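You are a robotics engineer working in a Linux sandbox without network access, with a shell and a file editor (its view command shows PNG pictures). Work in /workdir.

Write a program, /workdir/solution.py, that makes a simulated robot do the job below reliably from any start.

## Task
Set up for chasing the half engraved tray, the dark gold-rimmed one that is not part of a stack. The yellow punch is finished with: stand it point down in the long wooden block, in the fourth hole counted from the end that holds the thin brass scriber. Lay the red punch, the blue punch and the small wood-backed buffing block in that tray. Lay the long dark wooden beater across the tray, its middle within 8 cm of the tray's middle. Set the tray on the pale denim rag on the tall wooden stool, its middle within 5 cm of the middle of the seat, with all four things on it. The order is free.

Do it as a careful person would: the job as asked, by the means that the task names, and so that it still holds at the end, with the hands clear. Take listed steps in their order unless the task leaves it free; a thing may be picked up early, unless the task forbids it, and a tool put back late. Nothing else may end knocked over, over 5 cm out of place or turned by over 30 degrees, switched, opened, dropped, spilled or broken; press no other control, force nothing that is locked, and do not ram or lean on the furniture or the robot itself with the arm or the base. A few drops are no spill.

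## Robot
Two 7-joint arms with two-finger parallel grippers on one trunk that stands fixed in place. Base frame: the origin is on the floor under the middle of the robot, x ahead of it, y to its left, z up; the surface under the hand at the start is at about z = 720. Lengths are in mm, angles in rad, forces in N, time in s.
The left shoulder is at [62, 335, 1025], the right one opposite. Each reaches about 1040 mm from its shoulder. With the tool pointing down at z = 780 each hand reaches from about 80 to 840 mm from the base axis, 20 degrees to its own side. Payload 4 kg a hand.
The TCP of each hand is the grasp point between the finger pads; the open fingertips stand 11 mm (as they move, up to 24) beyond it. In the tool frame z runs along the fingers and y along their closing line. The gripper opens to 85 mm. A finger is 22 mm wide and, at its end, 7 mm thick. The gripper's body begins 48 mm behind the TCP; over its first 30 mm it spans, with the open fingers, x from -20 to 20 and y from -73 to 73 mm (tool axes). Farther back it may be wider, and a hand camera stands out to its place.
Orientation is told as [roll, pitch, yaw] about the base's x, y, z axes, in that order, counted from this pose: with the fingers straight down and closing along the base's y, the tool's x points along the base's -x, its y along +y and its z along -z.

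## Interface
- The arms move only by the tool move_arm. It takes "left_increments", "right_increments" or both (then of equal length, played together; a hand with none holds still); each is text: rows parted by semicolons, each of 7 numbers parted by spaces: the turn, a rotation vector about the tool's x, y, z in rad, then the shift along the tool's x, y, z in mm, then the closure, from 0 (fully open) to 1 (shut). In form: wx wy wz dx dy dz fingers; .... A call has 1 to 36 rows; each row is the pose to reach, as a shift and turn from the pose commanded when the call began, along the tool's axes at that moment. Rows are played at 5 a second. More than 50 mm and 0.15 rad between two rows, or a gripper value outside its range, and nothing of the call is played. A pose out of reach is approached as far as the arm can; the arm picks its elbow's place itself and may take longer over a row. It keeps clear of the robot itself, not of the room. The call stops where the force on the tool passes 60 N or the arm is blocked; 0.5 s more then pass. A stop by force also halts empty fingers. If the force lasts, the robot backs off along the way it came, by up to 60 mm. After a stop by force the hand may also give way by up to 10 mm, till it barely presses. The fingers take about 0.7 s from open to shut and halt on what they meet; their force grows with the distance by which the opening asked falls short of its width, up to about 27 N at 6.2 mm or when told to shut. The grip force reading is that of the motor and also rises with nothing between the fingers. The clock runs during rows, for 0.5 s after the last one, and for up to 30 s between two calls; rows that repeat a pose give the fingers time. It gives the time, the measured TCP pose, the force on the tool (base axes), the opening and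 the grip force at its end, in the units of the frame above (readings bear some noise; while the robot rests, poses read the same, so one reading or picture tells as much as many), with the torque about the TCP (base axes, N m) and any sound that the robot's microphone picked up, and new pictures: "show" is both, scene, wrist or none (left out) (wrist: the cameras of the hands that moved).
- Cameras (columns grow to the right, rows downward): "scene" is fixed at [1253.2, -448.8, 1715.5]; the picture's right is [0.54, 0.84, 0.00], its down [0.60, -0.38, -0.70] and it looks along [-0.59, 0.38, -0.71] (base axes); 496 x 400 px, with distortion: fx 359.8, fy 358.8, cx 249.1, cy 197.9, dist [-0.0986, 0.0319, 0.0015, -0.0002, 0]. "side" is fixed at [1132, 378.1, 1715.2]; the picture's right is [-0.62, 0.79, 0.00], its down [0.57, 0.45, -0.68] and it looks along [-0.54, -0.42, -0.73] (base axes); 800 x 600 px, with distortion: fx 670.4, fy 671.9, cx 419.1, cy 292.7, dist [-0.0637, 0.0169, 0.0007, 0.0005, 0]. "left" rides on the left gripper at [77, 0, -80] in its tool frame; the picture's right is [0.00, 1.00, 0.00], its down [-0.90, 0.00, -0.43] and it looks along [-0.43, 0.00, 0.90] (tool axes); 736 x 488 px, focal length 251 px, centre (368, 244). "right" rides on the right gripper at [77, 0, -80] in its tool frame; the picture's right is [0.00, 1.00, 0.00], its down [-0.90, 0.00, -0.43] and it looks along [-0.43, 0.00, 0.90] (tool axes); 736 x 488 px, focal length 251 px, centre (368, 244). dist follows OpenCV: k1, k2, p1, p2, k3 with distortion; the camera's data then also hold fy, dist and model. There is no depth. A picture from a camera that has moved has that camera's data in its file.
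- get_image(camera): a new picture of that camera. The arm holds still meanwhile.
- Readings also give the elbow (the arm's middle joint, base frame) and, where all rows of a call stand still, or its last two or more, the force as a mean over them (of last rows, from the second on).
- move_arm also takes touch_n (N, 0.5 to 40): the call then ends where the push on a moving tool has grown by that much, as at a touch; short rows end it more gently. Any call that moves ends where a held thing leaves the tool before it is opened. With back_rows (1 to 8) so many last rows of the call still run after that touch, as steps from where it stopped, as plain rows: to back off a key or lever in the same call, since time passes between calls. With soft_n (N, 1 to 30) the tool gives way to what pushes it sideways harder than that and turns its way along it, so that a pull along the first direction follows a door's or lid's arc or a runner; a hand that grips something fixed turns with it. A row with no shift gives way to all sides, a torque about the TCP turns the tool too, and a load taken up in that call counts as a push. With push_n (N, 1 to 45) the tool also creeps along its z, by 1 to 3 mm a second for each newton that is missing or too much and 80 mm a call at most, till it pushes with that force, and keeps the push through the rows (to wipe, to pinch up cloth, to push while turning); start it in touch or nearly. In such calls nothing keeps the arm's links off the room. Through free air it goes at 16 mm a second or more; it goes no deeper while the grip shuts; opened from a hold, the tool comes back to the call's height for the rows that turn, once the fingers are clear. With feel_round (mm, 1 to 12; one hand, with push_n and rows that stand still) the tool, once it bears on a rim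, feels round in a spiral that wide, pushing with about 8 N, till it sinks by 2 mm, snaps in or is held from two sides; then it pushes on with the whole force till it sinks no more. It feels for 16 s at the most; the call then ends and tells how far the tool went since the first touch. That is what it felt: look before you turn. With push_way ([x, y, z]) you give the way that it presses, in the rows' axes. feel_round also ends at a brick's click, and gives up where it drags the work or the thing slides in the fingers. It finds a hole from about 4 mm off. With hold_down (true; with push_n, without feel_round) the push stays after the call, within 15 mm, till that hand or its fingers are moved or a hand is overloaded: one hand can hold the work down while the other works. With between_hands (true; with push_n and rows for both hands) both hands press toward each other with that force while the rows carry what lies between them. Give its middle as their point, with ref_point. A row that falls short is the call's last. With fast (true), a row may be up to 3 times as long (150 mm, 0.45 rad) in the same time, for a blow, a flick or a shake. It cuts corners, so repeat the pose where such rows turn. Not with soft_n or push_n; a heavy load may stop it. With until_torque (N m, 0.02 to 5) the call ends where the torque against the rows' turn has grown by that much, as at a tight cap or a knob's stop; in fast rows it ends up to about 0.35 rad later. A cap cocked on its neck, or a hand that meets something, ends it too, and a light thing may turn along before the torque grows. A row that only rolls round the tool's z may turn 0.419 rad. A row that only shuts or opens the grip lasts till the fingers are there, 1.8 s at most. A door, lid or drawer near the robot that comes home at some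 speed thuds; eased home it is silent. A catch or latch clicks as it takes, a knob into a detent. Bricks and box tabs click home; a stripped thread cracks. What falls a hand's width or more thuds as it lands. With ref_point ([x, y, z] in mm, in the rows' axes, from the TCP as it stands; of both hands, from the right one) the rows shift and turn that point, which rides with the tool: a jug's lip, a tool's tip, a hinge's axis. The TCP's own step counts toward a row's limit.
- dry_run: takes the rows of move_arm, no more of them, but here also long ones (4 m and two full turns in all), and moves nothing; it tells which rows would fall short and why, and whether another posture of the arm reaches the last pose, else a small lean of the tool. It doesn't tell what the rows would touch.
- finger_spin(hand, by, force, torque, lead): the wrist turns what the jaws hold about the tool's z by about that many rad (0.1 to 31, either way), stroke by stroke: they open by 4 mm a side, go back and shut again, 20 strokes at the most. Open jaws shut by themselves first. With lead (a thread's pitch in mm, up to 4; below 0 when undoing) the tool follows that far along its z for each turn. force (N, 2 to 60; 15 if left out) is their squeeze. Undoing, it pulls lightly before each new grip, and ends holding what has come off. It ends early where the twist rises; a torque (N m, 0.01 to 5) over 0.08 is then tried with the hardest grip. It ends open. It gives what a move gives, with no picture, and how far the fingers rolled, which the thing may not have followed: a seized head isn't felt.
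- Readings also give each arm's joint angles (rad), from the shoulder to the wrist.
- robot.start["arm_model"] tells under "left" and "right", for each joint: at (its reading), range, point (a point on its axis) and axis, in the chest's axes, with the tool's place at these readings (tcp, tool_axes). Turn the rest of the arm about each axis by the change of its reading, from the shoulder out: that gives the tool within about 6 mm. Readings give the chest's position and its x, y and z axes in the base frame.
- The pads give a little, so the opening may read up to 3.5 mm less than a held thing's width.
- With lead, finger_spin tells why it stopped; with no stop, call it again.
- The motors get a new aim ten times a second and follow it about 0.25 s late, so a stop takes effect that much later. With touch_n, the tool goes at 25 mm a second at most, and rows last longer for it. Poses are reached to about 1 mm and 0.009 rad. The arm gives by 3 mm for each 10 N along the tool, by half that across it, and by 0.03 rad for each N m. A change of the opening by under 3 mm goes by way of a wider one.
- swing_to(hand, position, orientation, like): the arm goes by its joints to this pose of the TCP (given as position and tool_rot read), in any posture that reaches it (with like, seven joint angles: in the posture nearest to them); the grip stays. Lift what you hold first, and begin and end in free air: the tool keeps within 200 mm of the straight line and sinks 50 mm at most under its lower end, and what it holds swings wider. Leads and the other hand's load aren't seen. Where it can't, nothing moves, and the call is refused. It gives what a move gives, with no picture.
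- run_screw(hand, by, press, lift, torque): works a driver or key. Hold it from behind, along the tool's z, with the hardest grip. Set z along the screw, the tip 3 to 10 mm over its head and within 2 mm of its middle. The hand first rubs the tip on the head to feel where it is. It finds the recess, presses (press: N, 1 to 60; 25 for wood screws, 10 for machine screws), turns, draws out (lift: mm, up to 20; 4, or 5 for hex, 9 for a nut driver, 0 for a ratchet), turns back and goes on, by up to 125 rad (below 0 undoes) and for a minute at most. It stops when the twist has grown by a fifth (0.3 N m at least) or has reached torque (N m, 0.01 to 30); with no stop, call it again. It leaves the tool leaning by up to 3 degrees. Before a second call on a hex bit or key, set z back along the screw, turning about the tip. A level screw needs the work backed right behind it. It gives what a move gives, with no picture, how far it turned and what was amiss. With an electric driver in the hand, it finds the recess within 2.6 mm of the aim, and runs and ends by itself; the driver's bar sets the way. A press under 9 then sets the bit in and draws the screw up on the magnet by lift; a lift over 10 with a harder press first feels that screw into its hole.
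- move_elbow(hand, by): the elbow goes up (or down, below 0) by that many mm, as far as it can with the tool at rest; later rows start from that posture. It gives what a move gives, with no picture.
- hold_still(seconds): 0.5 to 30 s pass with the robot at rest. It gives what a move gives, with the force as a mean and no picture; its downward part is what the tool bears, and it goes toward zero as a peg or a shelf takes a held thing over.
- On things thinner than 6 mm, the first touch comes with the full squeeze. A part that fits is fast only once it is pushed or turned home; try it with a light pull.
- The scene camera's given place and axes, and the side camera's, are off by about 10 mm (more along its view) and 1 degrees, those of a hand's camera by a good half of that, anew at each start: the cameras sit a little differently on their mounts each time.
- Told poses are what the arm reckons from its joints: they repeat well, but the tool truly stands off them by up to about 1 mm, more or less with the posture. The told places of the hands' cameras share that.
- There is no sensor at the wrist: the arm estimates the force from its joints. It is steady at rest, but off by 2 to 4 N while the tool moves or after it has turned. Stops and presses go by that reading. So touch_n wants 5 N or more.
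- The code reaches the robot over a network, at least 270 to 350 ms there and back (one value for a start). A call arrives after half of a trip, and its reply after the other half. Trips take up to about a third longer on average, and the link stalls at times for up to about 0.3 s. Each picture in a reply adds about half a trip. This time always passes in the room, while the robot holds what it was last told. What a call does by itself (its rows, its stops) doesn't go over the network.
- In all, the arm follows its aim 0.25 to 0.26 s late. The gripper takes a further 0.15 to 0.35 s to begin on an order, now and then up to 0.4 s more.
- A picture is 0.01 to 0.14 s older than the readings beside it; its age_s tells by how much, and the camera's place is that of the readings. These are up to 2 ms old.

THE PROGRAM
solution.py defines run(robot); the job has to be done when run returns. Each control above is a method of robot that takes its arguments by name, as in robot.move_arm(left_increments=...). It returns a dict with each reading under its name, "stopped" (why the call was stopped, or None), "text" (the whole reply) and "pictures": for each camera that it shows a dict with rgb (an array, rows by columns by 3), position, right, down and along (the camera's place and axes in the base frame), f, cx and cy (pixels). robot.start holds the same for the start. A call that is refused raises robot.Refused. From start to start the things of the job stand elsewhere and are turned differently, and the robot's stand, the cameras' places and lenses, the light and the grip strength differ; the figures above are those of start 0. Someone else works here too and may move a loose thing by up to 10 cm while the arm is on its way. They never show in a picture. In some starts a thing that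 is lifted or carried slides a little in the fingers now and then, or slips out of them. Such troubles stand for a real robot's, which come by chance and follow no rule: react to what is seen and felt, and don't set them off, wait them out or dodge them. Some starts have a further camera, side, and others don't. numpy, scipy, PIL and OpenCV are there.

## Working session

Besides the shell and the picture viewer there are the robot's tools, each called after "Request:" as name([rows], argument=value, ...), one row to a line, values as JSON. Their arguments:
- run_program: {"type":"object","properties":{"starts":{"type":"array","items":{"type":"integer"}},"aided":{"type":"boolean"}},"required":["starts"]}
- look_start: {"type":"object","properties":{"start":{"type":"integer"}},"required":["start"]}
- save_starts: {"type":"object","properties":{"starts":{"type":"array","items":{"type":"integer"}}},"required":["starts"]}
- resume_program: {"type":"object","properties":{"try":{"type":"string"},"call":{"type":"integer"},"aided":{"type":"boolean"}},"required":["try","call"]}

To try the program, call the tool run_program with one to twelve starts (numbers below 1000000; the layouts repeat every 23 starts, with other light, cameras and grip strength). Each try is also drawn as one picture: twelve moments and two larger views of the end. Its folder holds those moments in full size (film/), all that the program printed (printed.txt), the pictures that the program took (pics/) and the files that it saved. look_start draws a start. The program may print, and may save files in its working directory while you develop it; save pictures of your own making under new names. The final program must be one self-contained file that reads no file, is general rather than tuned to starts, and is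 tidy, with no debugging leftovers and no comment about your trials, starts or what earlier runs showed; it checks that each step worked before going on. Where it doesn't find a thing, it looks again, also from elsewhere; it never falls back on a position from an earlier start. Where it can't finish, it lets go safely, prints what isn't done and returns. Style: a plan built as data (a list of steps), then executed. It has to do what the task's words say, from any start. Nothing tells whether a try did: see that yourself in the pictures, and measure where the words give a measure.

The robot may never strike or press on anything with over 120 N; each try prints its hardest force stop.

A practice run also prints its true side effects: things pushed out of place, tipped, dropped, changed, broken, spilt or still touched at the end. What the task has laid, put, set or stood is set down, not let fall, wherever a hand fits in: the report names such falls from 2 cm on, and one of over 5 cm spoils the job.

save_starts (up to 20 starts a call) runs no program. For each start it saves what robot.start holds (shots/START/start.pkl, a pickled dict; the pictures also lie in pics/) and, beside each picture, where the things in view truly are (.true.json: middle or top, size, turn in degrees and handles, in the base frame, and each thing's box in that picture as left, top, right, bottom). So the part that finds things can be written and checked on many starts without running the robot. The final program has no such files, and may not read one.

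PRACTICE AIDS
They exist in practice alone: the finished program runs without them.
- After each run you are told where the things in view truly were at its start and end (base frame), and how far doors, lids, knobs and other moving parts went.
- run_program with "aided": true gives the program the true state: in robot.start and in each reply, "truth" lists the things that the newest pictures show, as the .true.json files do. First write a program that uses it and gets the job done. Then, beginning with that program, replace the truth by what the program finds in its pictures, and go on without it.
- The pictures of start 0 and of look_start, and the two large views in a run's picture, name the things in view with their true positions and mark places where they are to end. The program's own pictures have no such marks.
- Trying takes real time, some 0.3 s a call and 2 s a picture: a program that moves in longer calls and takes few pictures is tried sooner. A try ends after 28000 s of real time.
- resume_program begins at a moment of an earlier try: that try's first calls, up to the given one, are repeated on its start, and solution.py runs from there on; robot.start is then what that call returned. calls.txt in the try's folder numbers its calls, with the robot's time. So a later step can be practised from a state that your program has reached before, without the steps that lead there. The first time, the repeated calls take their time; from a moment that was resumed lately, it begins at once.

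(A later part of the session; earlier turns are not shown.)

View /workdir/runs/036_start512/film.png

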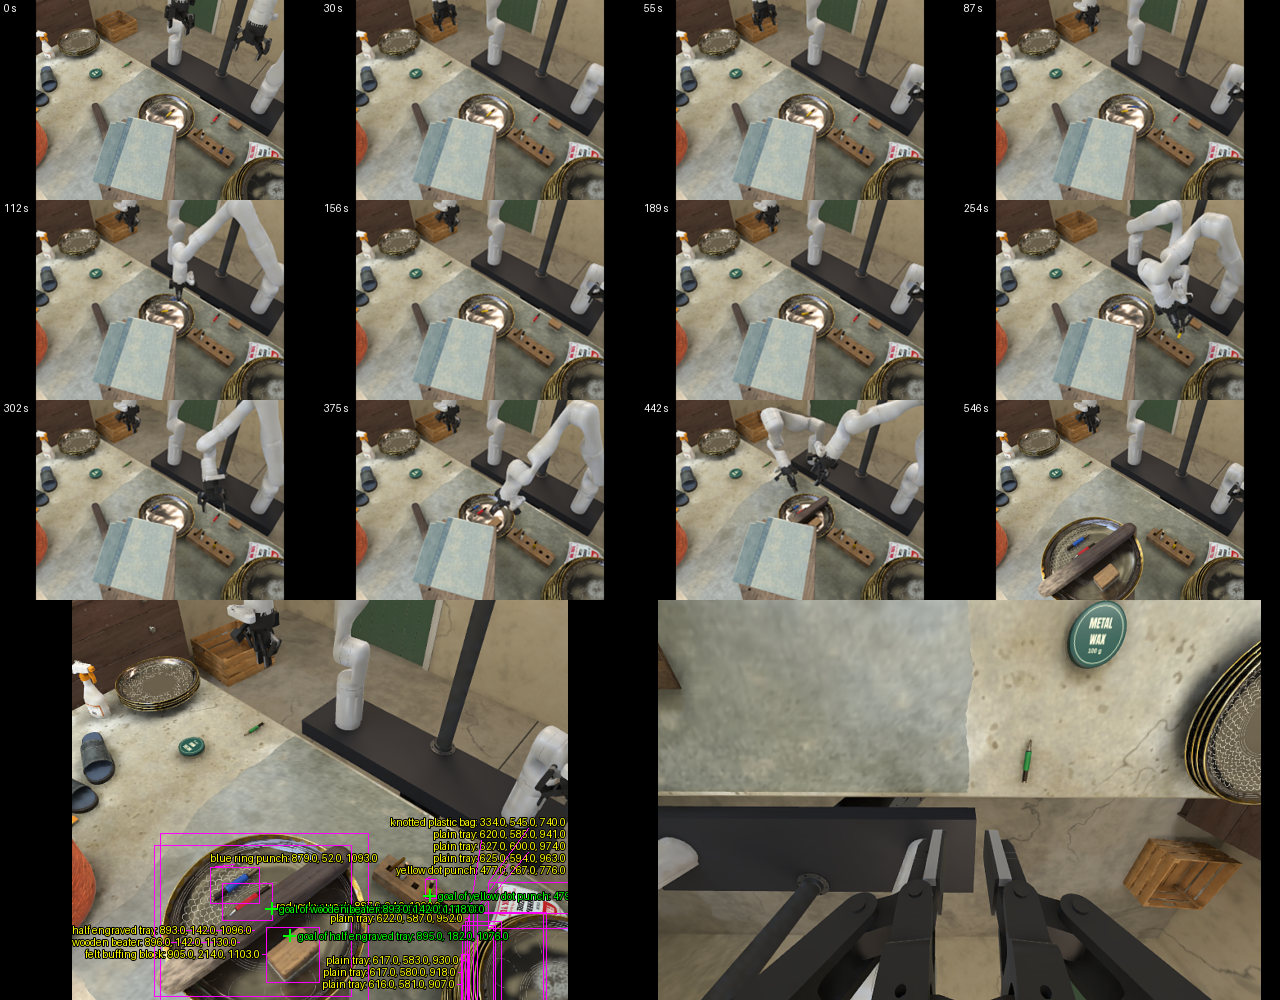

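```bash
cd /workdir; cat src/c_find.py
```

```text
# ------------------------------------------------------------------ the things
# A thing's frame has its origin in the middle, x along its length (toward a punch's point) and z up.

YELLOW, RED, BLUE = "yellow punch", "red punch", "blue punch"
BUFFER, BEATER, TRAY, BLOCK, SEAT = "buffing block", "beater", "tray", "punch block", "seat"
PUNCHES = (YELLOW, RED, BLUE)
THINGS = (TRAY, BLOCK, *PUNCHES, BUFFER, BEATER)    # what others rest on comes first

HOLES = np.linspace(-100, 100, 6)       # along the block, from the scriber's end
HOLE_DEPTH = 34.0
TRAY_RADIUS, TRAY_FLOOR_RADIUS = 161.0, 105.0
TRAY_PROFILE = ((0, 105, 127, 152, 161), (-10, -10, -5, 16, 21))     # radius, height of the inner face


def area(xs, ys, z=0.0):
    return np.array([(x, y, z) for x in xs for y in ys], float)


def span(half, step):
    return np.linspace(-half, half, int(2 * half / step) + 1)


def outline(half_x, half_y, offsets, step, z=0.0):
    """Points along a rectangle's sides, moved outward by each of the offsets."""
    sides = [area(span(half_x, step), (-half_y - d, half_y + d), z) for d in offsets]
    ends = [area((-half_x - d, half_x + d), span(half_y, step), z) for d in offsets]
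    return np.vstack(sides + ends)


def rings(radii, z, count=72):
    return np.array([heading(a) * r + UP * z for r in radii for a in np.arange(count) * 360 / count])


def spheres(points, radius):
    return np.column_stack([points, np.full(len(points), radius)])


@dataclass(frozen=True, eq=False)
class Kind:
    """The shape and looks of a thing as it lies."""
    name: str
    half: tuple         # half of the length, width and height
    cues: tuple         # (look, points in the thing's frame, weight); the first one marks the thing
    body: np.ndarray    # spheres that fill it
    least: float = 0.5  # the lowest score at which it counts as seen


def punch_kind(name, colour, printed=0.0):
    """`printed` weighs against more of the colour all round, as on a label or wrapper."""
    sleeve = span(20, 2.5) + 3.5
    return Kind(name, (48, 6.5, 6.5), (
        (colour, area(sleeve, span(5.5, 1.3)), 1.0),
        (colour, area(sleeve, (-10.5, -9, -7.5, 7.5, 9, 10.5)), -0.6),
        (colour, area((-24, -22, -20, 27, 29, 31), (-4, 0, 4)), -0.4),
        ("light", area(range(-42, -22, 3), (-2.5, 0, 2.5)), -0.35),
        ("light", area(range(29, 42, 2), (-1.5, 0, 1.5)), 0.25),
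        (colour, outline(24, 6, (8, 14, 20, 26), 8) + (3.5, 0, 0), -printed),
    ), spheres(area(span(42, 7), [0]), 6.3), least=0.4)


def filling(half, radius):
    """Spheres that fill a box."""
    return spheres(np.array(list(itertools.product(*(span(h - radius, 1.2 * radius) if h - radius > 0.6 * radius else
                                                     np.unique([radius - h, h - radius]) for h in half)))), radius)


def buffer_kind(half, look="wood", felt_edge=0):
    """`felt_edge` is the width of the felt beside the wood, where both face up."""
    length, width, z = half[0], half[1] - felt_edge / 2, half[2] - (9 if look == "wood" else 0)
    return Kind(BUFFER, half, (
        (look, area(span(length - 2, 4), span(width - 1.5, 3), z), 1.0),
        (look, outline(length, width, (2, 5, 8), 5, z), -1.0),
    ), filling(half, 9), least=0.55)


def beater_kind(width, height):
    z = height - 12
    return Kind(BEATER, (179, width, height), (
        ("brown", area(span(168, 8), span(width - 3.5, 5), z), 1.0),
        ("brown", area(span(165, 10), np.outer((-1, 1), width + vec(2.5, 5.5, 9.5)).ravel(), z), -0.6),
        ("brown", area((-192, -187, -182, 182, 187, 192), (-10, 0, 10), z), -0.2),
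        ("brown", area((-176, -171, -166, 166, 171, 176), (-10, 0, 10), z), 0.2),
    ), filling((179, width, height), 15), least=0.6)


def around_holes(points):
    return np.vstack([points + (x, 0, 0) for x in HOLES])


KINDS = {kind.name: kind for kind in (
    punch_kind(YELLOW, "yellow"),
    punch_kind(RED, "red", printed=4.0),
    punch_kind(BLUE, "blue"),
    buffer_kind((35, 22.5, 17)),
    beater_kind(23.5, 15),
    Kind(BLOCK, (130, 36, 21), (
        ("wood", area(span(126, 9), (-33, -25, -15, 15, 25, 33), 21), 0.6),
        ("wood", area(span(126, 9), (-43, -39, 39, 43), 21), -0.2),
        ("wood", area((-160, -150, -140, -134, 134, 140, 150, 160), span(30, 10), 21), -0.3),
        ("wood", area((-126, -120, -114, 114, 120, 126), span(30, 10), 21), 0.3),
        ("dark", around_holes(outline(6, 6, (1.5, 0, -3), 4, 21)), 0.8),
        ("dark", around_holes(outline(6, 6, (3.5, 5), 4, 21)), -0.8),
    ), np.empty((0, 4)), least=0.85),
    Kind(TRAY, (161, 161, 21), (
        ("gold", np.vstack([rings([155], 17), rings([157.5], 19), rings([160], 20)]), 1.0),
        ("gold", rings((163, 165), 20), -0.7),
        ("gold", rings((144, 148), 11), -0.3),
    ), np.vstack([spheres(rings([r], z, 48), 8) for r, z in ((153, 13), (122, -3), (85, -12.5))]), least=0.15),
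)}

# Other ways in which a thing may come to lie when it falls.
TUMBLED = {
    BUFFER: [buffer_kind((35, 22.5, 17), "felt"), buffer_kind((35, 17, 22.5), felt_edge=8),
             buffer_kind((22.5, 17, 35), felt_edge=8)],
    BEATER: [beater_kind(15, 23.5)],
}


def standing(T):
    return T[2, 0] < -0.7


def upright(place, facing):
    """The frame of a punch that stands point down, its z toward the bearing `facing`."""
    return pose(place, about("z", facing) @ about("y", 90))


def box_distance(T, half):
    def distance(points):
        out = np.abs(carry(inverse(T), points)) - half
        return np.linalg.norm(np.maximum(out, 0), axis=-1) + np.minimum(out.max(axis=-1), 0)
    return distance


def post_distance(centre, radius, top):
    """Distance to something round that reaches up to top(r) at the radius r."""
    def distance(points):
        r = np.linalg.norm(points[..., :2] - centre[:2], axis=-1)
        out, above = r - radius, points[..., 2] - top(r)
        return np.hypot(np.maximum(out, 0), np.maximum(above, 0)) + np.minimum(np.maximum(out, above), 0)
    return distance


def spheres_distance(balls):
    tree = cKDTree(balls[:, :3])

    def distance(points):
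        gaps, nearest = tree.query(points, k=3)
        return (gaps - balls[nearest, 3]).min(axis=-1)
    return distance


class Scene:
    """Where things are believed to be."""

    def __init__(self):
        self.poses = {}
        self.kinds = dict(KINDS)
        self.scores = {}            # of the sightings that the poses come from
        self.doubtful = set()       # things whose pose a look has yet to confirm
        self.fallen = set()         # things that have slipped from the fingers and not been set down since
        self.block_read = False     # whether the block's frame is known to point away from the scriber
        self.tools = []             # frames, in the block's frame, of the other tools that stand in it
        self.seat_half = None       # half of the seat's length and width
        self.stacks = []            # (x, y, top) of the stacks of trays
        self.bare = None            # a place on the table that is free of anything but the tray

    def knows(self, name):
        return name in self.poses and name not in self.doubtful

    def place(self, name):
        return self.poses[name][:3, 3]

    def riders(self):
        """The things that go along when the tray is lifted."""
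        return [name for name in (*PUNCHES, BUFFER, BEATER)
                if name in self.poses and flat_distance(self.place(name), self.place(TRAY)) < TRAY_RADIUS - 15]

    def hole(self, number):
        """The middle of a hole's mouth, counted from 1 at the scriber's end."""
        return carry(self.poses[BLOCK], (HOLES[number - 1], 0, KINDS[BLOCK].half[2]))

    def ground(self, name, xy):
        """The height of what the named thing could lie on at these places."""
        points = np.concatenate([xy, np.zeros_like(xy[..., :1])], axis=-1)
        height = np.full(xy.shape[:-1], TABLE)
        supports = {TRAY: [SEAT], BLOCK: [], BUFFER: [SEAT, TRAY], BEATER: [SEAT, TRAY]}
        for support in supports.get(name, [BLOCK, SEAT, TRAY]):
            if support in self.poses:
                T, half = self.poses[support], (*self.seat_half, 0) if support == SEAT else KINDS[support].half
                local = carry(inverse(T), points)
                if support == TRAY:
                    r = np.linalg.norm(local[..., :2], axis=-1)
                    height = np.where(r < TRAY_RADIUS + 2, T[2, 3] + np.interp(r, *TRAY_PROFILE), height)
                else:
                    height = np.where((np.abs(local[..., :2]) < half[:2]).all(axis=-1), T[2, 3] + half[2], height)
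        return height

    def resting(self, kind, spots):
        """The poses in which a thing would lie at these spots (x, y, yaw)."""
        name, (length, _, thickness) = kind.name, kind.half
        along = np.linspace(0.1, 1, 30) * (length - 4 if name not in (TRAY, BLOCK) else 1)
        ahead = np.column_stack([np.cos(np.radians(spots[:, 2])), np.sin(np.radians(spots[:, 2]))])
        props = []
        for side in (-1, 1):
            heights = self.ground(name, spots[:, None, :2] + side * along[:, None] * ahead[:, None])
            props.append((along[np.argmax(heights + 1e-3 * along, axis=1)], heights.max(axis=1)))
        (back, low), (front, high) = props
        slope = np.clip((high - low) / (back + front), -0.6, 0.6)
        poses = levels(spots, low + slope * back + thickness)
        poses[:, :3, :3] = poses[:, :3, :3] @ Rotation.from_rotvec(np.outer(-np.arctan(slope), (0, 1, 0))).as_matrix()
        return poses

    def obstacles(self):
        """Distance functions of everything that is known to stand in the way, by name."""
        found = {"table": lambda points: points[..., 2] - TABLE}
        for name, T in self.poses.items():
            if name == TRAY:
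                found[name] = post_distance(T[:3, 3], TRAY_RADIUS, lambda r, z=T[2, 3]: z + np.interp(r, *TRAY_PROFILE))
            elif name == SEAT:
                found[name] = box_distance(shifted(T, -400 * UP), (*np.add(self.seat_half, (20, 60)), 400))
            else:
                found[name] = box_distance(T, self.kinds[name].half)
        for i, tool in enumerate(self.tools):
            found[f"tool {i}"] = box_distance(self.poses[BLOCK] @ tool, (45, 7, 7))
        for i, stack in enumerate(self.stacks):
            found[f"stack {i}"] = post_distance(stack, TRAY_RADIUS + 25, lambda r, z=stack[2]: z + 15)
        return found


# ------------------------------------------------------------------ finding things

def levels(spots, heights):
    poses = np.tile(np.eye(4), (len(spots), 1, 1))
    poses[:, :3, :3] = Rotation.from_rotvec(np.outer(np.radians(spots[:, 2]), UP)).as_matrix()
    poses[:, :2, 3], poses[:, 2, 3] = spots[:, :2], heights
    return poses


def scores(cues, poses, views):
    """How well the cues fit the views at each of the poses. What is mostly hidden scores less."""
    total, visible = 0.0, None
    for look, points, weight in cues:
        places = np.einsum("mij,nj->mni", poses[:, :3, :3], points) + poses[:, None, :3, 3]
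        samples = [view.sample(places, view.look(look)) for view in views]
        count = sum(seen.sum(axis=1) for _, seen in samples)
        total = total + weight * sum((values * seen).sum(axis=1) for values, seen in samples) / np.maximum(count, 1)
        if visible is None:
            visible = np.any([seen for _, seen in samples], axis=0).mean(axis=1)
    return total * ramp(visible, 0.3, 0.6)


def climb(score, start, steps, rounds=40):
    """A pattern search for the best score near start."""
    moves = np.array(list(itertools.product(*[(0, -1, 1) if s else (0,) for s in steps]))) * steps
    best, scale = np.array(start, float), 1.0
    for _ in range(rounds):
        tried = score(best + scale * moves)
        pick = int(np.argmax(tried))
        best = best + scale * moves[pick]
        scale *= 0.5 if pick == 0 else 1.0
        if scale < 0.04:
            break
    return best, float(tried[pick])


def look_map(views, look, points):
    """A look, averaged over the views that see each of the points."""
    samples = [view.sample(points, view.look(look)) for view in views]
    count = sum(seen for _, seen in samples)
    return (sum(values * seen for values, seen in samples) / np.maximum(count, 1)).astype(np.float32)


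def summits(values, patch, count, apart):
    """The places of the highest local maxima of a map."""
    cells = np.argwhere((values == ndimage.maximum_filter(values, int(apart / patch.step) | 1)) & (values > 0.08))
    return patch.place(cells[np.argsort(-values[tuple(cells.T)])[:count]])


def rim_map(views, patch, z):
    """For each place, how much of a gold rim goes round it at the height z."""
    n = int(TRAY_RADIUS / patch.step) + 2
    ring = ramp(np.abs(np.hypot(*(np.indices((2 * n + 1,) * 2) - n)) * patch.step - 157), 4 + patch.step, 3)
    gold = look_map(views, "gold", patch.at_height(z))
    return cv2.filter2D(gold, -1, ring / ring.sum(), borderType=cv2.BORDER_CONSTANT)


Sighting = collections.namedtuple("Sighting", "score kind pose")


def find_lying(scene, kind, views, near, reach):
    """The best fit for a thing that lies within reach of the place near."""
    name, (length, width, thickness) = kind.name, kind.half
    patch = Patch(near, np.add(reach, length), 3.0 if name in PUNCHES else 4.0)
    if name == TRAY:
        supports = {TABLE, scene.place(SEAT)[2] if SEAT in scene.poses else TABLE}
        likely = np.max([rim_map(views, patch, z + 40) for z in supports], axis=0)
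        yaws, slides, steps = [0], np.zeros(1), (3, 3, 0)
    else:
        look, points, _ = kind.cues[0]
        marked = look_map(views, look, patch.at_height(scene.ground(name, patch.xy) + thickness + points[0, 2]))
        likely = blur(marked, 0.8 * width / patch.step) - blur(marked, 2 * width / patch.step)
        yaws = np.arange(0, 360 if name in PUNCHES else 180, 6 if length > 100 else 15)
        step = min(0.5 * width, 6)
        slides, steps = vec(*fanned(0, 2.5, int(length / 2.5))), (step, step, np.degrees(step / length))
    spots = np.array([[(*xy, yaw) for yaw in yaws] for xy in summits(likely, patch, 30, 30)])
    if not len(spots):
        return Sighting(0.0, kind, None)
    block = scene.obstacles().get(BLOCK) if name != BLOCK else None

    def score(tried):
        poses = scene.resting(kind, tried)
        beyond = np.maximum(np.abs(tried[:, :2] - near[:2]) - reach, 0).sum(axis=1)
        in_block = block(poses[:, :3, 3]) < 0 if block else 0
        return scores(kind.cues, poses, views) - 0.5 * (np.abs(poses[:, 2, 0]) + in_block) - 0.004 * beyond

    def settle(spot):
        for _ in range(2):
            line = spot + np.outer(slides, heading(spot[2]))
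            spot, best = climb(score, line[np.argmax(score(line))], steps)
        return spot, best

    first = score(spots.reshape(-1, 3)).reshape(spots.shape[:2])
    seeds = [spots[i, first[i].argmax()] for i in np.argsort(-first.max(axis=1))[:4]]
    if name in scene.poses:
        seeds.append(vec(*scene.place(name)[:2], bearing(scene.poses[name][:3, 0])))
    spot, best = max(map(settle, seeds), key=lambda fit: fit[1])
    return Sighting(best, kind, scene.resting(kind, spot[None])[0])


def find_standing(scene, kind, view):
    """The best fit for a punch that stands, or leans, in one of the block's holes."""
    cues = [(look, points[points[:, 0] < 8], weight) for look, points, weight in kind.cues[:4]]

    def fit(pivot):
        frame = upright((0, 0, kind.half[0] - HOLE_DEPTH + 7), bearing(view.place - pivot))

        def leaned(tried):
            poses = np.tile(pose(pivot), (len(tried), 1, 1))
            poses[:, :3, :3] = Rotation.from_rotvec(tried[:, :2] @ np.eye(2, 3), degrees=True).as_matrix()
            poses[:, :2, 3] += tried[:, 2:]
            return poses @ frame

        def score(tried):
            return scores(cues, leaned(tried), [view]) + 0.15 - tried ** 2 @ (0.0002, 0.0002, 0.006, 0.006)

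        found, best = climb(score, np.zeros(4), (5, 5, 1.5, 1.5), rounds=9)
        return Sighting(best, kind, leaned(found[None])[0])

    numbers = range(2 if scene.block_read else 1, len(HOLES) + 1)      # the first hole holds the scriber
    return max((fit(scene.hole(number) - 7 * UP) for number in numbers), key=lambda sighting: sighting.score)


def find(scene, name, views, near, reach):
    """The sighting of a thing that the views show near that place, or None."""
    tumbled = name in scene.fallen or scene.kinds[name] is not KINDS[name]
    kinds = [KINDS[name], *(TUMBLED.get(name, []) if tumbled else [])]
    fits = [find_lying(scene, kind, views, near, reach) for kind in kinds]
    if name in PUNCHES and BLOCK in scene.poses and flat_distance(scene.place(BLOCK), near) < np.max(reach) + 130:
        fits += [find_standing(scene, KINDS[name], view) for view in views]
    best = max(fits, key=lambda fit: fit.score)
    return best if best.score > best.kind.least else None


def credible(scene, name, sighting):
    """A small patch of colour far from where a punch was may be anything, so that has to fit well."""
    strayed = name in PUNCHES and name in scene.poses and flat_distance(sighting.pose[:3, 3], scene.place(name)) > 350
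    return not strayed or sighting.score > 0.7


def agree(name, A, B):
    """Whether two sightings of a thing differ by no more than their errors."""
    if standing(A) or standing(B):
        return standing(A) and standing(B) and flat_distance(A[:3, 3], B[:3, 3]) < 15
    in_line = abs(A[:3, 0] @ B[:3, 0]) > np.cos(np.radians(3 if name == BLOCK else 12))
    return flat_distance(A[:3, 3], B[:3, 3]) < (9 if name == TRAY else 6) and (in_line or name == TRAY)


def in_plain_view(scene, name, view):
    """Whether a thing, where it is believed to be, would be near and all but unhidden in the view."""
    marks = carry(scene.poses[name], scene.kinds[name].cues[0][1][::3])
    toward = view.place - scene.place(name)
    if np.linalg.norm(toward) > 470 or unit(toward)[2] < 0.6:
        return False
    seen = view.sample(marks[None], view.grey)[1][0]
    if standing(scene.poses[name]):
        return seen.all() and 0.8 < unit(toward)[2] < 0.98
    sight_lines = marks + np.linspace(0.04, 1, 40)[:, None, None] * (view.place - marks)
    for other, distance in scene.obstacles().items():
        if other != name:
            seen &= distance(sight_lines).min(axis=0) > 0
    return seen.mean() > 0.8


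def read_block(scene, views):
    """Points the block's frame away from the scriber's end and notes the other tools in it.
    False if the scriber cannot be told in these views."""
    def tool_in(x, lean):
        return pose((x, 0, 21 - HOLE_DEPTH), turn(np.radians([*lean, 0]))) @ upright((0, 0, 79), 0)

    leans = [lean for lean in itertools.product(range(-21, 22, 3), repeat=2) if np.hypot(*lean) < 23]
    shaft = area(span(35, 5), [0])
    ends = []
    for x in (HOLES[0], HOLES[-1]):
        frames = np.array([tool_in(x, lean) for lean in leans])
        brass = [scores([("brass", shaft, 1.0)], scene.poses[BLOCK] @ frames, [view]) for view in views]
        agreed = np.mean(brass, axis=0)
        ends.append((agreed.max(), frames[agreed.argmax()]))
    (weak, _), (strong, scriber) = sorted(ends, key=lambda end: end[0])
    if strong < 0.25 or strong < 1.6 * weak:
        return False
    if scriber[0, 3] > 0:
        scene.poses[BLOCK], scriber = scene.poses[BLOCK] @ level((0, 0, 0), 180), level((0, 0, 0), 180) @ scriber
    scene.tools = [scriber]
    for number in range(2, len(HOLES) + 1):
        mouth = level(scene.hole(number), bearing(scene.poses[BLOCK][:3, 0]))[None]
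        empty = max(scores([("dark", area(span(5, 2), span(5, 2)), 1.0)], mouth, [view])[0] for view in views)
        known = any(flat_distance(scene.place(n), mouth[0, :3, 3]) < 15 for n in PUNCHES if n in scene.poses)
        if empty < 0.7 and not known:
            scene.tools.append(upright((HOLES[number - 1], 0, 39), 0))
    return True


def find_stacks(views):
    """The tall stacks of trays, as (x, y, top)."""
    patch, rims = Patch((600, 0), (550, 1100), 6.0), []
    for z in np.arange(TABLE + 100, TABLE + 450, 7):
        cell, score = peak_of(rim_map(views, patch, z))
        rims.append((score, *patch.place(cell), z))
    least, stacks = max(0.2, 0.7 * max(rims)[0]), []
    for score, *place in reversed(rims):
        if score > least and all(flat_distance(place, other) > TRAY_RADIUS for other in stacks):
            stacks.append(vec(*place))
    return stacks


def denim_patches(views):
    """The middles of denim-coloured patches that stand high above the table, placed by stereo."""
    for view in views:
        denim = cv2.erode((view.look("denim") * view.clear > 0.7).astype(np.uint8), np.ones((7, 7), np.uint8))
        count, labels, stats, _ = cv2.connectedComponentsWithStats(denim)
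        for label in sorted(range(1, count), key=lambda i: -stats[i, cv2.CC_STAT_AREA])[:3]:
            rows, columns = np.nonzero(cv2.dilate((labels == label).astype(np.uint8), np.ones((9, 9), np.uint8)))
            pixels = np.column_stack([columns, rows])[None, ::1 + len(rows) // 3000]
            own = view.grey[pixels[..., 1], pixels[..., 0]]

            def agreement(z):
                samples = [other.sample(view.on_plane(pixels, z), other.grey) for other in views if other is not view]
                return max(np.corrcoef(own[seen], grey[seen])[0, 1] if seen.mean() > 0.5 else 0
                           for grey, seen in samples)

            if len(rows) > 1500 and view.rays(pixels)[..., 2].max() < -0.1:
                z = max(np.arange(TABLE + 150, view.place[2] - 100, 4.0), key=agreement, default=TABLE)
                z = max(z + span(4, 0.5), key=agreement)
                if agreement(z) > 0.6:
                    yield view.on_plane(pixels, z)[0].mean(axis=0)


def find_seat(views):
    """The top of the stool and its half sizes, from the bare wood round the rag; or None."""
    for rag in denim_patches(views):
        patch = Patch(rag, 380, 2.0)

        def agreed(look):
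            samples = [view.sample(patch.at_height(rag[2]), view.look(look)) for view in views]
            least = np.min([np.where(seen, values, 1) for values, seen in samples], axis=0)
            return (least > 0.45) & (sum(seen for _, seen in samples) >= 2)

        wood = agreed("brown")
        top = cv2.morphologyEx((wood | agreed("denim")).astype(np.uint8), cv2.MORPH_CLOSE, np.ones((5, 5), np.uint8))
        top = cv2.morphologyEx(top, cv2.MORPH_OPEN, cv2.getStructuringElement(cv2.MORPH_ELLIPSE, (15, 15)))
        labels = cv2.connectedComponents(top)[1]
        wood &= (labels == labels[patch.shape[0] // 2, patch.shape[1] // 2]) & (labels > 0)
        if wood.sum() * patch.step ** 2 > 8000:
            middle, (length, width), yaw = cv2.minAreaRect(patch.xy[wood].astype(np.float32))
            if length < width:
                length, width, yaw = width, length, yaw + 90
            if width > 150 and length < 480:
                return level((*middle, rag[2]), yaw), (length / 2, width / 2)
    return None
```

```bash
cd /workdir; cat t37.py; cat util.py; cat src/b_view.py; ls runs | tail -40
```

```text
import glob, sys, time, pickle
from rp import *
exec(''.join(open(f).read() for f in sorted(glob.glob('/workdir/src/[d-f]_*.py'))))
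from util import start
def world(run,call):
    R=Run(run); pics=[int(m[1]) for l in open(f'runs/{run}/log.txt') if (m:=re.match(r'  #(\d+) pic',l))]
    vi=1+sum(p<=call for p in pics); d=[d for d in R.spots if d['views'][0]<=vi][-1]; sc,vs=R.setup(d)
    class Rb: start=start(int(run.split('start')[1])%23)
    w=Porter(Rb); w.scene=sc
    return w,sc,vs[0],R
if __name__=='__main__':
    w,sc,v,R=world('030_start303',29); T=sc.poses[BLUE]; print(T[:3,3],bearing(T[:3,0]),sc.stacks,[ (sc.poses[BLOCK]@t)[:3,3] for t in sc.tools])
    cv2.imwrite('v/x.png',bgr(v.rgb))
    for h in HANDS:
        pl=w.planner(h,[BLUE],True)
        for g in grips(KINDS[BLUE],T,T)[:20]:
            G=T@g.tool; print(h,G[:3,2],g.opening,pl.arm.spans(way_out(G)).all(),{k:round(float(x.min())) for k,x in pl.clearances(close_by(G),hand_spheres(g.opening)).items() if x.min()<8 and k!='table'})
import pickle, json, glob, cv2, numpy as np
from mont import mont
def start(s): return pickle.load(open(f'/workdir/shots/{s}/start.pkl','rb'))
def truth(s):
    th={}
    for f in glob.glob(f'/workdir/shots/{s}/pics/*.true.json'):
        for t in json.load(open(f))['things']: th[t['name'].split()[0]]=t
    return th
def proj(p,P):
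    P=np.asarray(P,float)-p['position']
    x=P@p['right']; y=P@p['down']; z=P@p['along']
    z=np.where(z>1,z,np.nan); x=x/z; y=y/z
    if 'dist' in p:
        k1,k2,p1,p2,k3=p['dist']; r=x*x+y*y; g=1+k1*r+k2*r*r+k3*r**3
        x,y=x*g+2*p1*x*y+p2*(r+2*x*x), y*g+p1*(r+2*y*y)+2*p2*x*y
    return np.stack([p['f']*x+p['cx'],p.get('fy',p['f'])*y+p['cy']],-1)
def ortho(p,c,z,half,res=1.0):
    n=int(2*half/res); a=(np.arange(n)-n/2+.5)*res
    X,Y=np.meshgrid(c[0]-a,c[1]-a,indexing='ij')
    uv=np.nan_to_num(proj(p,np.stack([X,Y,np.full_like(X,z)],-1)),nan=-1).astype(np.float32)
    return cv2.remap(p['rgb'][...,::-1].copy(),uv[...,0],uv[...,1],cv2.INTER_CUBIC)
def loadpic(path):
    d=json.load(open(path[:-4]+'.json'))
    p={k:(np.array(v) if isinstance(v,list) else v) for k,v in d.items()}
    p['rgb']=cv2.imread(path)[...,::-1].copy()
    return p
# ------------------------------------------------------------------ pictures

TABLE = 720.0   # the height of its top


class Patch:
    """A level grid of places, onto which pictures are mapped as seen from straight above."""

    def __init__(self, centre, half, step):
        self.step = step
        counts = np.ceil(np.broadcast_to(half, 2) / step).astype(int)
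        self.corner = vec(centre[0], centre[1]) - counts * step
        self.shape = tuple(2 * counts + 1)
        self.xy = self.place(np.moveaxis(np.indices(self.shape), 0, -1))

    def place(self, cell):
        return self.corner + np.asarray(cell, float) * self.step

    def at_height(self, z):
        return np.dstack([self.xy, np.broadcast_to(z, self.shape)])


def ramp(values, start, end):
    return np.clip((values - start) / (end - start), 0, 1)


# How well a pixel fits each look, from log(red / green), log(green / blue) and log brightness,
# all three counted from the table's colour.
LOOKS = {
    "yellow": lambda rg, gb, light: (ramp(gb, 0.35, 0.9) * ramp(rg, 0.7, 0.45)
                                     * ramp(light + gb.clip(0.9, 1.7), 0.1, 0.4)),
    "red": lambda rg, gb, light: ramp(rg, 0.45, 1.0) * ramp(gb, 0.4, 0.1),
    "blue": lambda rg, gb, light: ramp(rg + gb, -0.45, -0.9) * ramp(light, 0.1, -0.2),
    "gold": lambda rg, gb, light: ramp(gb, 0.12, 0.5) * ramp(rg, 0.7, 0.45),
    "wood": lambda rg, gb, light: ramp(rg, 0.09, 0.17) * ramp(gb, 0.03, 0.13) * ramp(rg + gb, 0.85, 0.6),
    "brown": lambda rg, gb, light: ramp(rg - 0.35 * gb, 0.02, 0.07) * ramp(rg, 0.4, 0.25) * ramp(light, -1.2, -0.85),
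    "felt": lambda rg, gb, light: (ramp(light, 0, 0.3) * ramp(light, 0.8, 0.6) * ramp(abs(rg - 0.02), 0.1, 0.04)
                                   * ramp(abs(gb + 0.03), 0.14, 0.07)),
    "denim": lambda rg, gb, light: ramp(rg, -0.03, -0.07) * ramp(gb, -0.02, -0.07) * ramp(light, -0.4, -0.1),
    "brass": lambda rg, gb, light: ramp(gb, 0.3, 0.55) * ramp(rg, 0.7, 0.45),
    "dark": lambda rg, gb, light: ramp(light, -0.55, -1.2),
    "light": lambda rg, gb, light: ramp(light, -0.9, 0.2),
}


@dataclass(eq=False)
class Camera:
    """What is learnt about a hand camera: its offset from the told mount, and its colour cast."""
    mount: np.ndarray = field(default_factory=lambda: np.zeros(6))
    table_colour: np.ndarray = None


class View:
    """A picture from a hand camera. Its pose follows the mount correction as that is refined."""

    def __init__(self, picture, camera, blockers):
        axes = np.column_stack([picture[k] for k in ("right", "down", "along")])
        self.told = pose(picture["position"], Rotation.from_matrix(axes).as_matrix())
        self.camera, self.blockers, self.looks = camera, blockers, {}
        self.focal, self.centre = picture["f"], vec(picture["cx"], picture["cy"])
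        self.rgb = np.asarray(picture["rgb"], np.float32) + 4
        self.grey = np.log(self.rgb.mean(axis=2))
        self.mask()
        if camera.table_colour is None:
            colours, seen = self.sample(Patch((500, 0), (250, 500), 5).at_height(TABLE), self.rgb)
            camera.table_colour = np.median(colours[seen], axis=0)

    @property
    def pose(self):
        return self.told @ pose(self.camera.mount[:3], turn(self.camera.mount[3:]))

    @property
    def place(self):
        return self.pose[:3, 3]

    def mask(self):
        """Marks as unseen the pixels that the robot's own spheres cover."""
        height, width = self.rgb.shape[:2]
        rays = self.rays(np.dstack(np.meshgrid(np.arange(1.5, width, 4), np.arange(1.5, height, 4))))
        rays /= np.linalg.norm(rays, axis=2, keepdims=True)
        toward, radii = self.blockers[:, :3] - self.place, self.blockers[:, 3] + 3
        tangents = (toward ** 2).sum(axis=1) - radii ** 2
        outside = tangents > 30 ** 2
        clear = (rays @ toward[outside].T < np.sqrt(tangents[outside])).all(axis=2)
        self.clear = cv2.resize(cv2.erode(clear.astype(np.float32), np.ones((3, 3))), (width, height))

    def rays(self, pixels):
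        T = self.pose
        return (np.asarray(pixels) - self.centre) / self.focal @ T[:3, :2].T + T[:3, 2]

    def project(self, points):
        local = carry(inverse(self.pose), points)
        return self.centre + self.focal * local[..., :2] / np.maximum(local[..., 2:], 1e-3)

    def on_plane(self, pixels, z):
        """Where the rays through these pixels meet the height z."""
        place, rays = self.place, self.rays(pixels)
        return place + rays * ((z - place[2]) / rays[..., 2])[..., None]

    def look(self, name):
        if name not in self.looks:
            r, g, b = np.moveaxis(np.log(blur(self.rgb, 0.7) / self.camera.table_colour), 2, 0)
            self.looks[name] = blur(LOOKS[name](r - g, g - b, (r + g + b) / 3), 0.7)
        return self.looks[name]

    def sample(self, points, image):
        """The image's values at a 2D array of points, and whether each of them is seen."""
        pixels = np.clip(self.project(points), -9, 9999).astype(np.float32)
        values = cv2.remap(image, pixels, None, cv2.INTER_LINEAR, borderMode=cv2.BORDER_REPLICATE)
        return values, cv2.remap(self.clear, pixels, None, cv2.INTER_LINEAR) > 0.99


def blur(image, sigma):
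    return cv2.GaussianBlur(np.asarray(image, np.float32), (0, 0), sigma)


def peak_of(scores):
    """The best cell of a score map, to a fraction of a cell, and its score."""
    cell = np.unravel_index(np.argmax(scores), scores.shape)
    fine = vec(*cell)
    for axis, step in enumerate(np.eye(2, dtype=int)):
        if 0 < cell[axis] < scores.shape[axis] - 1:
            a, b, c = (scores[tuple(cell + k * step)] for k in (-1, 0, 1))
            fine[axis] += 0.5 * (a - c) / min(a - 2 * b + c, -1e-9)
    return fine, float(scores[cell])


def grain(view, patch):
    """The fine texture of the table top, free of shading, and where it is seen."""
    grey, seen = view.sample(patch.at_height(TABLE), view.grey)
    return np.clip(blur(grey, 0.8) - blur(grey, 5), -0.06, 0.06), seen


def shared_pixels(views, reach):
    """For each two views, the pixels in which they show the same places of the table top."""
    patch, size = Patch((560, 0), (380, 720), 2.0), 14
    maps, edge = [grain(view, patch) for view in views], size + reach
    whole = [ndimage.minimum_filter(seen, 2 * size + 9, mode="constant") for _, seen in maps]
    cells = list(itertools.product(*(range(edge, n - edge, 16) for n in patch.shape)))
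    for a, b in itertools.combinations(range(len(views)), 2):
        places = []
        for i, j in cells:
            if whole[a][i, j] and whole[b][i, j]:
                piece = maps[a][0][i - size:i + size + 1, j - size:j + size + 1]
                around = maps[b][0][i - edge:i + edge + 1, j - edge:j + edge + 1]
                cell, score = peak_of(cv2.matchTemplate(around, piece, cv2.TM_CCOEFF_NORMED))
                if score > 0.7 and np.abs(cell - reach).max() < reach - 0.5:
                    places.append([[*patch.place((i, j)), TABLE], [*patch.place(cell - reach + (i, j)), TABLE]])
        if places:
            yield [(views[v], views[v].project(np.array(places)[:, k])) for k, v in enumerate((a, b))]


def calibrate(views):
    """Corrects the camera mounts until all views agree on the table top."""
    mounts = [camera.mount for camera in dict.fromkeys(view.camera for view in views)]
    units = vec(1, 1, 1, 0.002, 0.002, 0.002)

    def misfit(x, matches):
        for mount, values in zip(mounts, x.reshape(-1, 6)):
            mount[:] = values * units
        gaps = [(a.on_plane(u, TABLE) - b.on_plane(v, TABLE))[:, :2].ravel() for (a, u), (b, v) in matches]
        return np.concatenate([*gaps, x / 8])

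    x = np.concatenate([mount / units for mount in mounts])
    for reach, scales in ((16, (5.0, 1.5)), (4, (0.7,))):
        matches = list(shared_pixels(views, reach))
        for scale in scales:
            x = optimize.least_squares(misfit, x, args=(matches,), loss="cauchy", f_scale=scale, max_nfev=25).x
        misfit(x, matches)
    for view in views:
        view.mask()


025_start102
025_start104
025_start105
025_start106
025_start16
026_start16
027_start207
027_start209
027_start212
027_start215
027_start216
027_start220
028_start207
029_start105
030_start301
030_start302
030_start303
030_start304
031_start303
032_start304
033_start401
033_start402
033_start403
033_start405
033_start407
033_start409
034_start411
034_start413
034_start417
034_start418
034_start420
034_start421
035_start417
036_start417
036_start506
036_start508
036_start509
036_start512
036_start519
tmp
```

```bash
cd /workdir; python -c "
from PIL import Image
fs=['008_left','011_left','015_left','018_left']
import glob
fs=['runs/036_start512/pics/'+f+'.png' for f in fs]+sorted(glob.glob('runs/036_start512/pics/*.png'))[-2:]
W=Image.new('RGB',(736*2,488*3))
for i,f in enumerate(fs): W.paste(Image.open(f),(736*(i%2),488*(i//2))); print(f)
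W.save('v/m512.png')"
```

```text
runs/036_start512/pics/008_left.png
runs/036_start512/pics/011_left.png
runs/036_start512/pics/015_left.png
runs/036_start512/pics/018_left.png
runs/036_start512/pics/207_left.png
runs/036_start512/pics/209_left.png
```

View /workdir/v/m512.png

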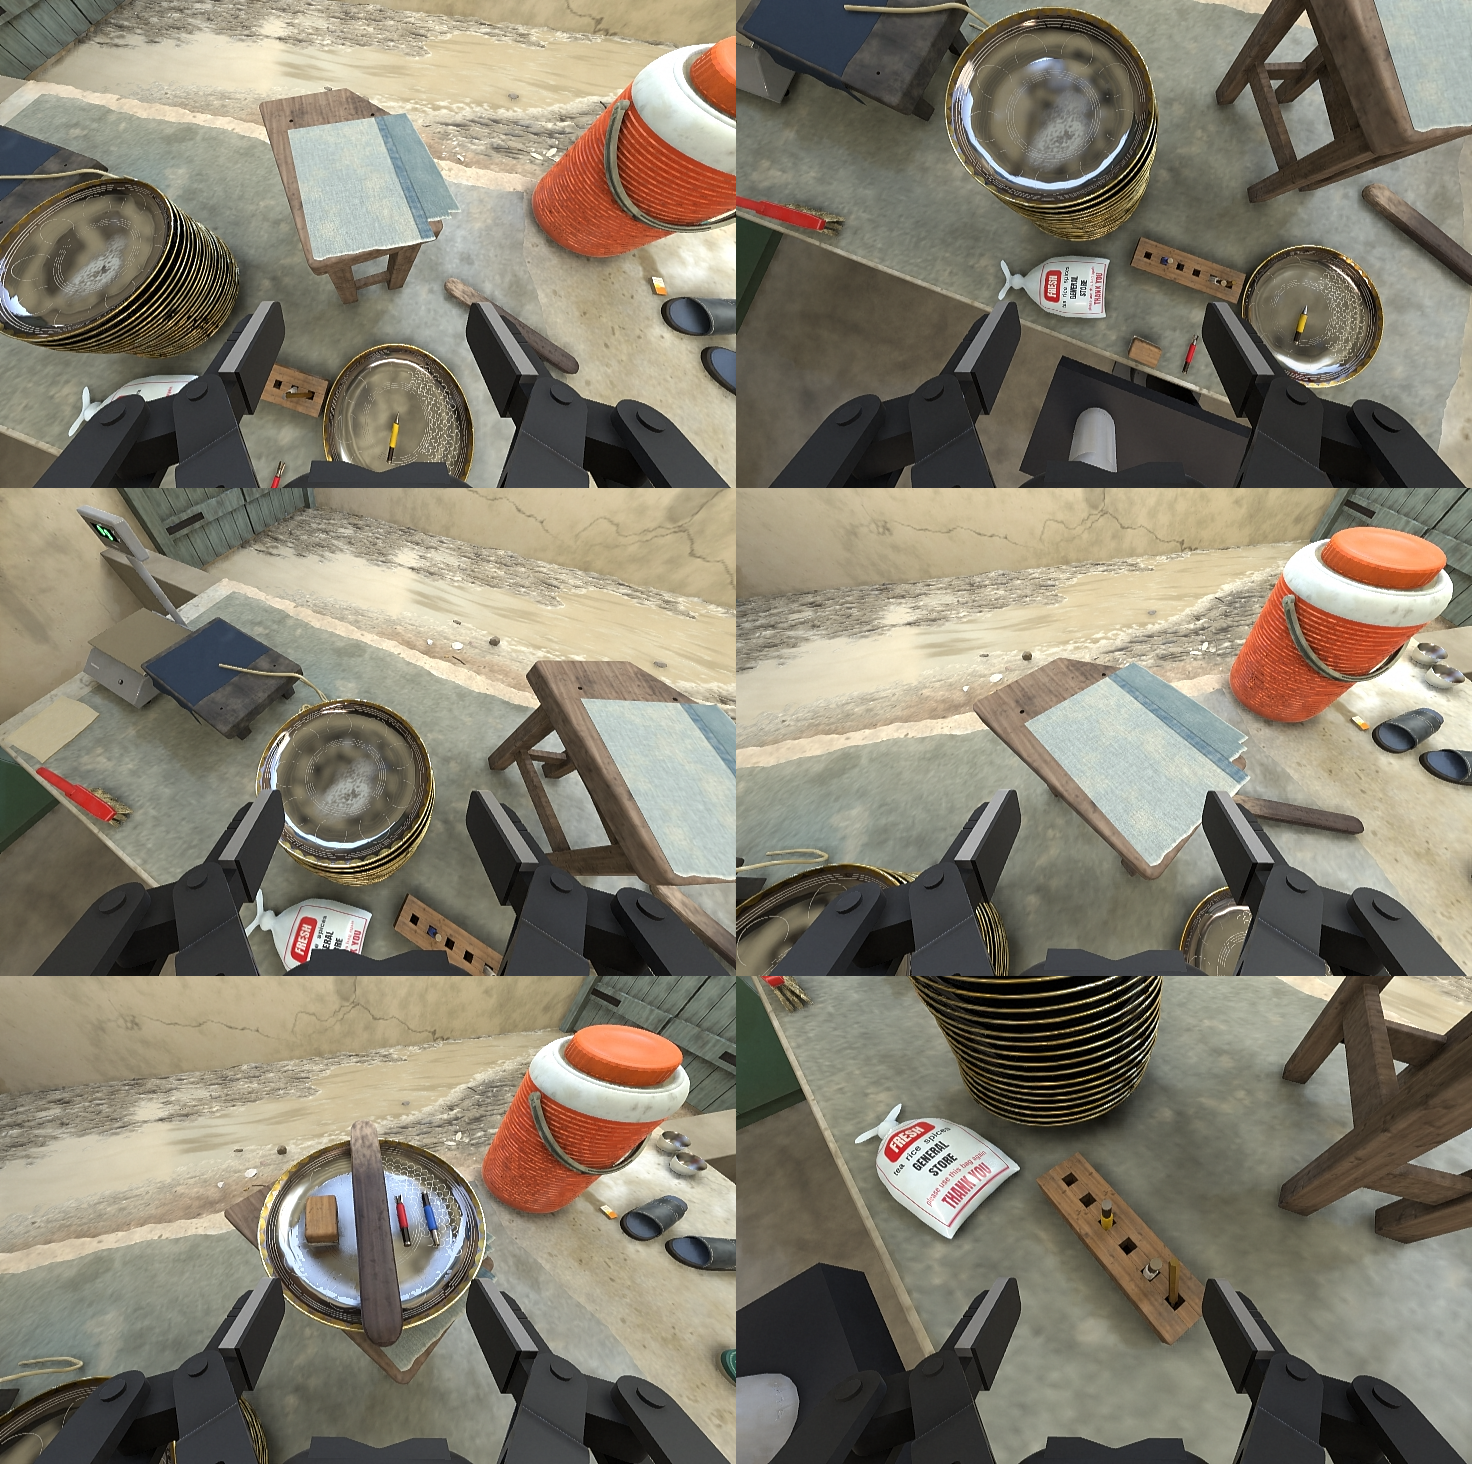

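```bash
cd /workdir; cat rp.py; cat runs/036_start512/pics/018_left.json; grep -ln find_seat *.py; cat src/a_geo.py | sed -n 85,130p
```

```text
# replay of recorded spots
import glob, json, os, time, sys, re, pickle
exec(''.join(open(f).read() for f in sorted(glob.glob('/workdir/src/[a-c]_*.py'))))
from util import loadpic
from mont import mont
np.set_printoptions(precision=1,suppress=True,linewidth=170)
KEY = {YELLOW: 'yellow', RED: 'red', BLUE: 'blue', BUFFER: 'felt', BEATER: 'wooden', TRAY: 'half'}
class Run:
    def __init__(s,run):
        s.run=run; s.vrec=[]; s.spots=[]; s.cams={h:Camera() for h in ('left','right')}; s.cache={}
        f=open(f'/workdir/runs/{run}/rec.pkl','rb')
        while True:
            try: k,d=pickle.load(f)
            except EOFError: break
            if k=='view': s.vrec.append(d)
            elif k=='spot': s.spots.append(d)
        s.files=sorted(glob.glob(f'/workdir/runs/{run}/pics/*_left.png')+glob.glob(f'/workdir/runs/{run}/pics/*_right.png'))
        for d in s.vrec: s.cams[d['hand']].table_colour=d['colour']
    def view(s,i):
        if i not in s.cache:
            if len(s.cache)>14: s.cache.pop(next(iter(s.cache)))
            d=s.vrec[i]; assert d['hand'] in s.files[i]
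            v=View(loadpic(s.files[i]),s.cams[d['hand']],d['blockers'].astype(float)); v.index=i; v.truth=d['truth']; v.hand=d['hand']; v.name=os.path.basename(s.files[i])[:-4]; s.cache[i]=v
        return s.cache[i]
    def setup(s,d):
        if any((s.cams[h].mount!=m).any() for h,m in d['mounts'].items()): s.cache={}
        for h,m in d['mounts'].items(): s.cams[h].mount[:]=m
        sc=Scene(); vars(sc).update(pickle.loads(pickle.dumps(d['scene'])))
        dz=720-vars(sc).pop('table',720)
        for k in sc.poses:
            if k!=SEAT: sc.poses[k][2,3]+=dz
        for n,h in d['halves'].items():
            sc.kinds[n]=next((k for k in [KINDS[n],*TUMBLED.get(n,[])] if k.half==h),KINDS[n])
        return sc,[s.view(i) for i in d['views']]
def bgr(a): return np.clip(a[...,::-1],0,255).astype(np.uint8).copy()
def top(v,c,z,half,step):
    P=Patch(c,half,step); im,seen=v.sample(P.at_height(z),v.rgb); im=im.copy(); im[~seen]=im[~seen]*0.5+vec(70,0,70)
    return bgr(im)
def draw(v,sc,T,kind,im=None):
    im=bgr(v.rgb) if im is None else im
    for p in v.project(carry(T,kind.cues[0][1])): cv2.circle(im,tuple(int(x) for x in np.clip(p,-99,9999)),0,(0,255,0),-1)
    return im
def crop(v,im,P,r,out=240):
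    u,w=np.clip(v.project(np.asarray(P,float)),0,(735,487)).astype(int); im=cv2.copyMakeBorder(im,r,r,r,r,cv2.BORDER_CONSTANT)
    return cv2.resize(im[w:w+2*r,u:u+2*r],(out,out),interpolation=cv2.INTER_CUBIC)
{"position": [676.1, 204.8, 1395.3], "right": [-0.1972, -0.9804, -0.0009], "down": [-0.8258, 0.1665, -0.5389], "along": [0.5285, -0.1055, -0.8424], "f": 251.1, "cx": 368.0, "cy": 244.0, "age_s": 0.041}sol_033.py
sol_035.py
solution.py
t6.py
t8.py

def leaning(yaw, lean):
    """Tool axes that lean from straight down toward the bearing yaw, where the camera is too."""
    return about("z", yaw) @ about("y", -lean) @ about("x", 180)


def flat_distance(a, b):
    return float(np.hypot(a[0] - b[0], a[1] - b[1]))


def fanned(middle, step, count):
    """Values that spread out to both sides of the middle one."""
    return [middle + step * k for k in sorted(range(-count, count + 1), key=abs)]


def chain(start, end, count, radius):
    """Spheres (x, y, z, radius) in a line."""
    return [[*p, radius] for p in np.linspace(start, end, count)]


def finger_reach(gap):
    """How far the fingertips stand beyond the TCP at this opening."""
    return 24 - 57 * (1 - np.sqrt(1 - (gap / 114 - 0.103) ** 2))


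def hand_spheres(gap):
    """The gripper, its camera and the wrist as spheres in the tool frame."""
    y, tip = gap / 2, finger_reach(gap)
    knuckle = (55 + gap / 12, -63 - gap / 3.6)
    side = [[0, 40, -80, 16], [0, 15, -86, 24]]
    side += chain((16, 22, -78), (-16, 22, -78), 2, 14) + chain((10, 13, -58), (-10, 13, -58), 2, 10)
    for x in (-7, 0, 7):
        side += chain((x, y + 4, tip - 4), (x, y + 4, tip - 34), 5, 4)
    for x in (-1, 1):
        side += chain((7 * x, y + 10, tip - 30), (7 * x, y + 25, tip - 51), 3, 7)
        side += chain((6 * x, y + 25, tip - 51), (6 * x, *knuckle), 5, 7.5)[1:]
        side += chain((13 * x, y + 8, tip - 45), (13 * x, 13, -77), 4, 7)
    side += [[77, 12, -92, 20], [58, 28, -155, 25]]
    middle = [[16, 0, -78, 15], [-16, 0, -78, 15], [0, 0, -108, 40], [50, 0, -112, 22]]
    middle += chain((10, 0, -58), (-10, 0, -58), 2, 10) + chain((0, 0, -150), (0, 0, -310), 5, 48)
    return np.vstack([side, np.array(side) * (1, -1, 1, 1), middle])
```

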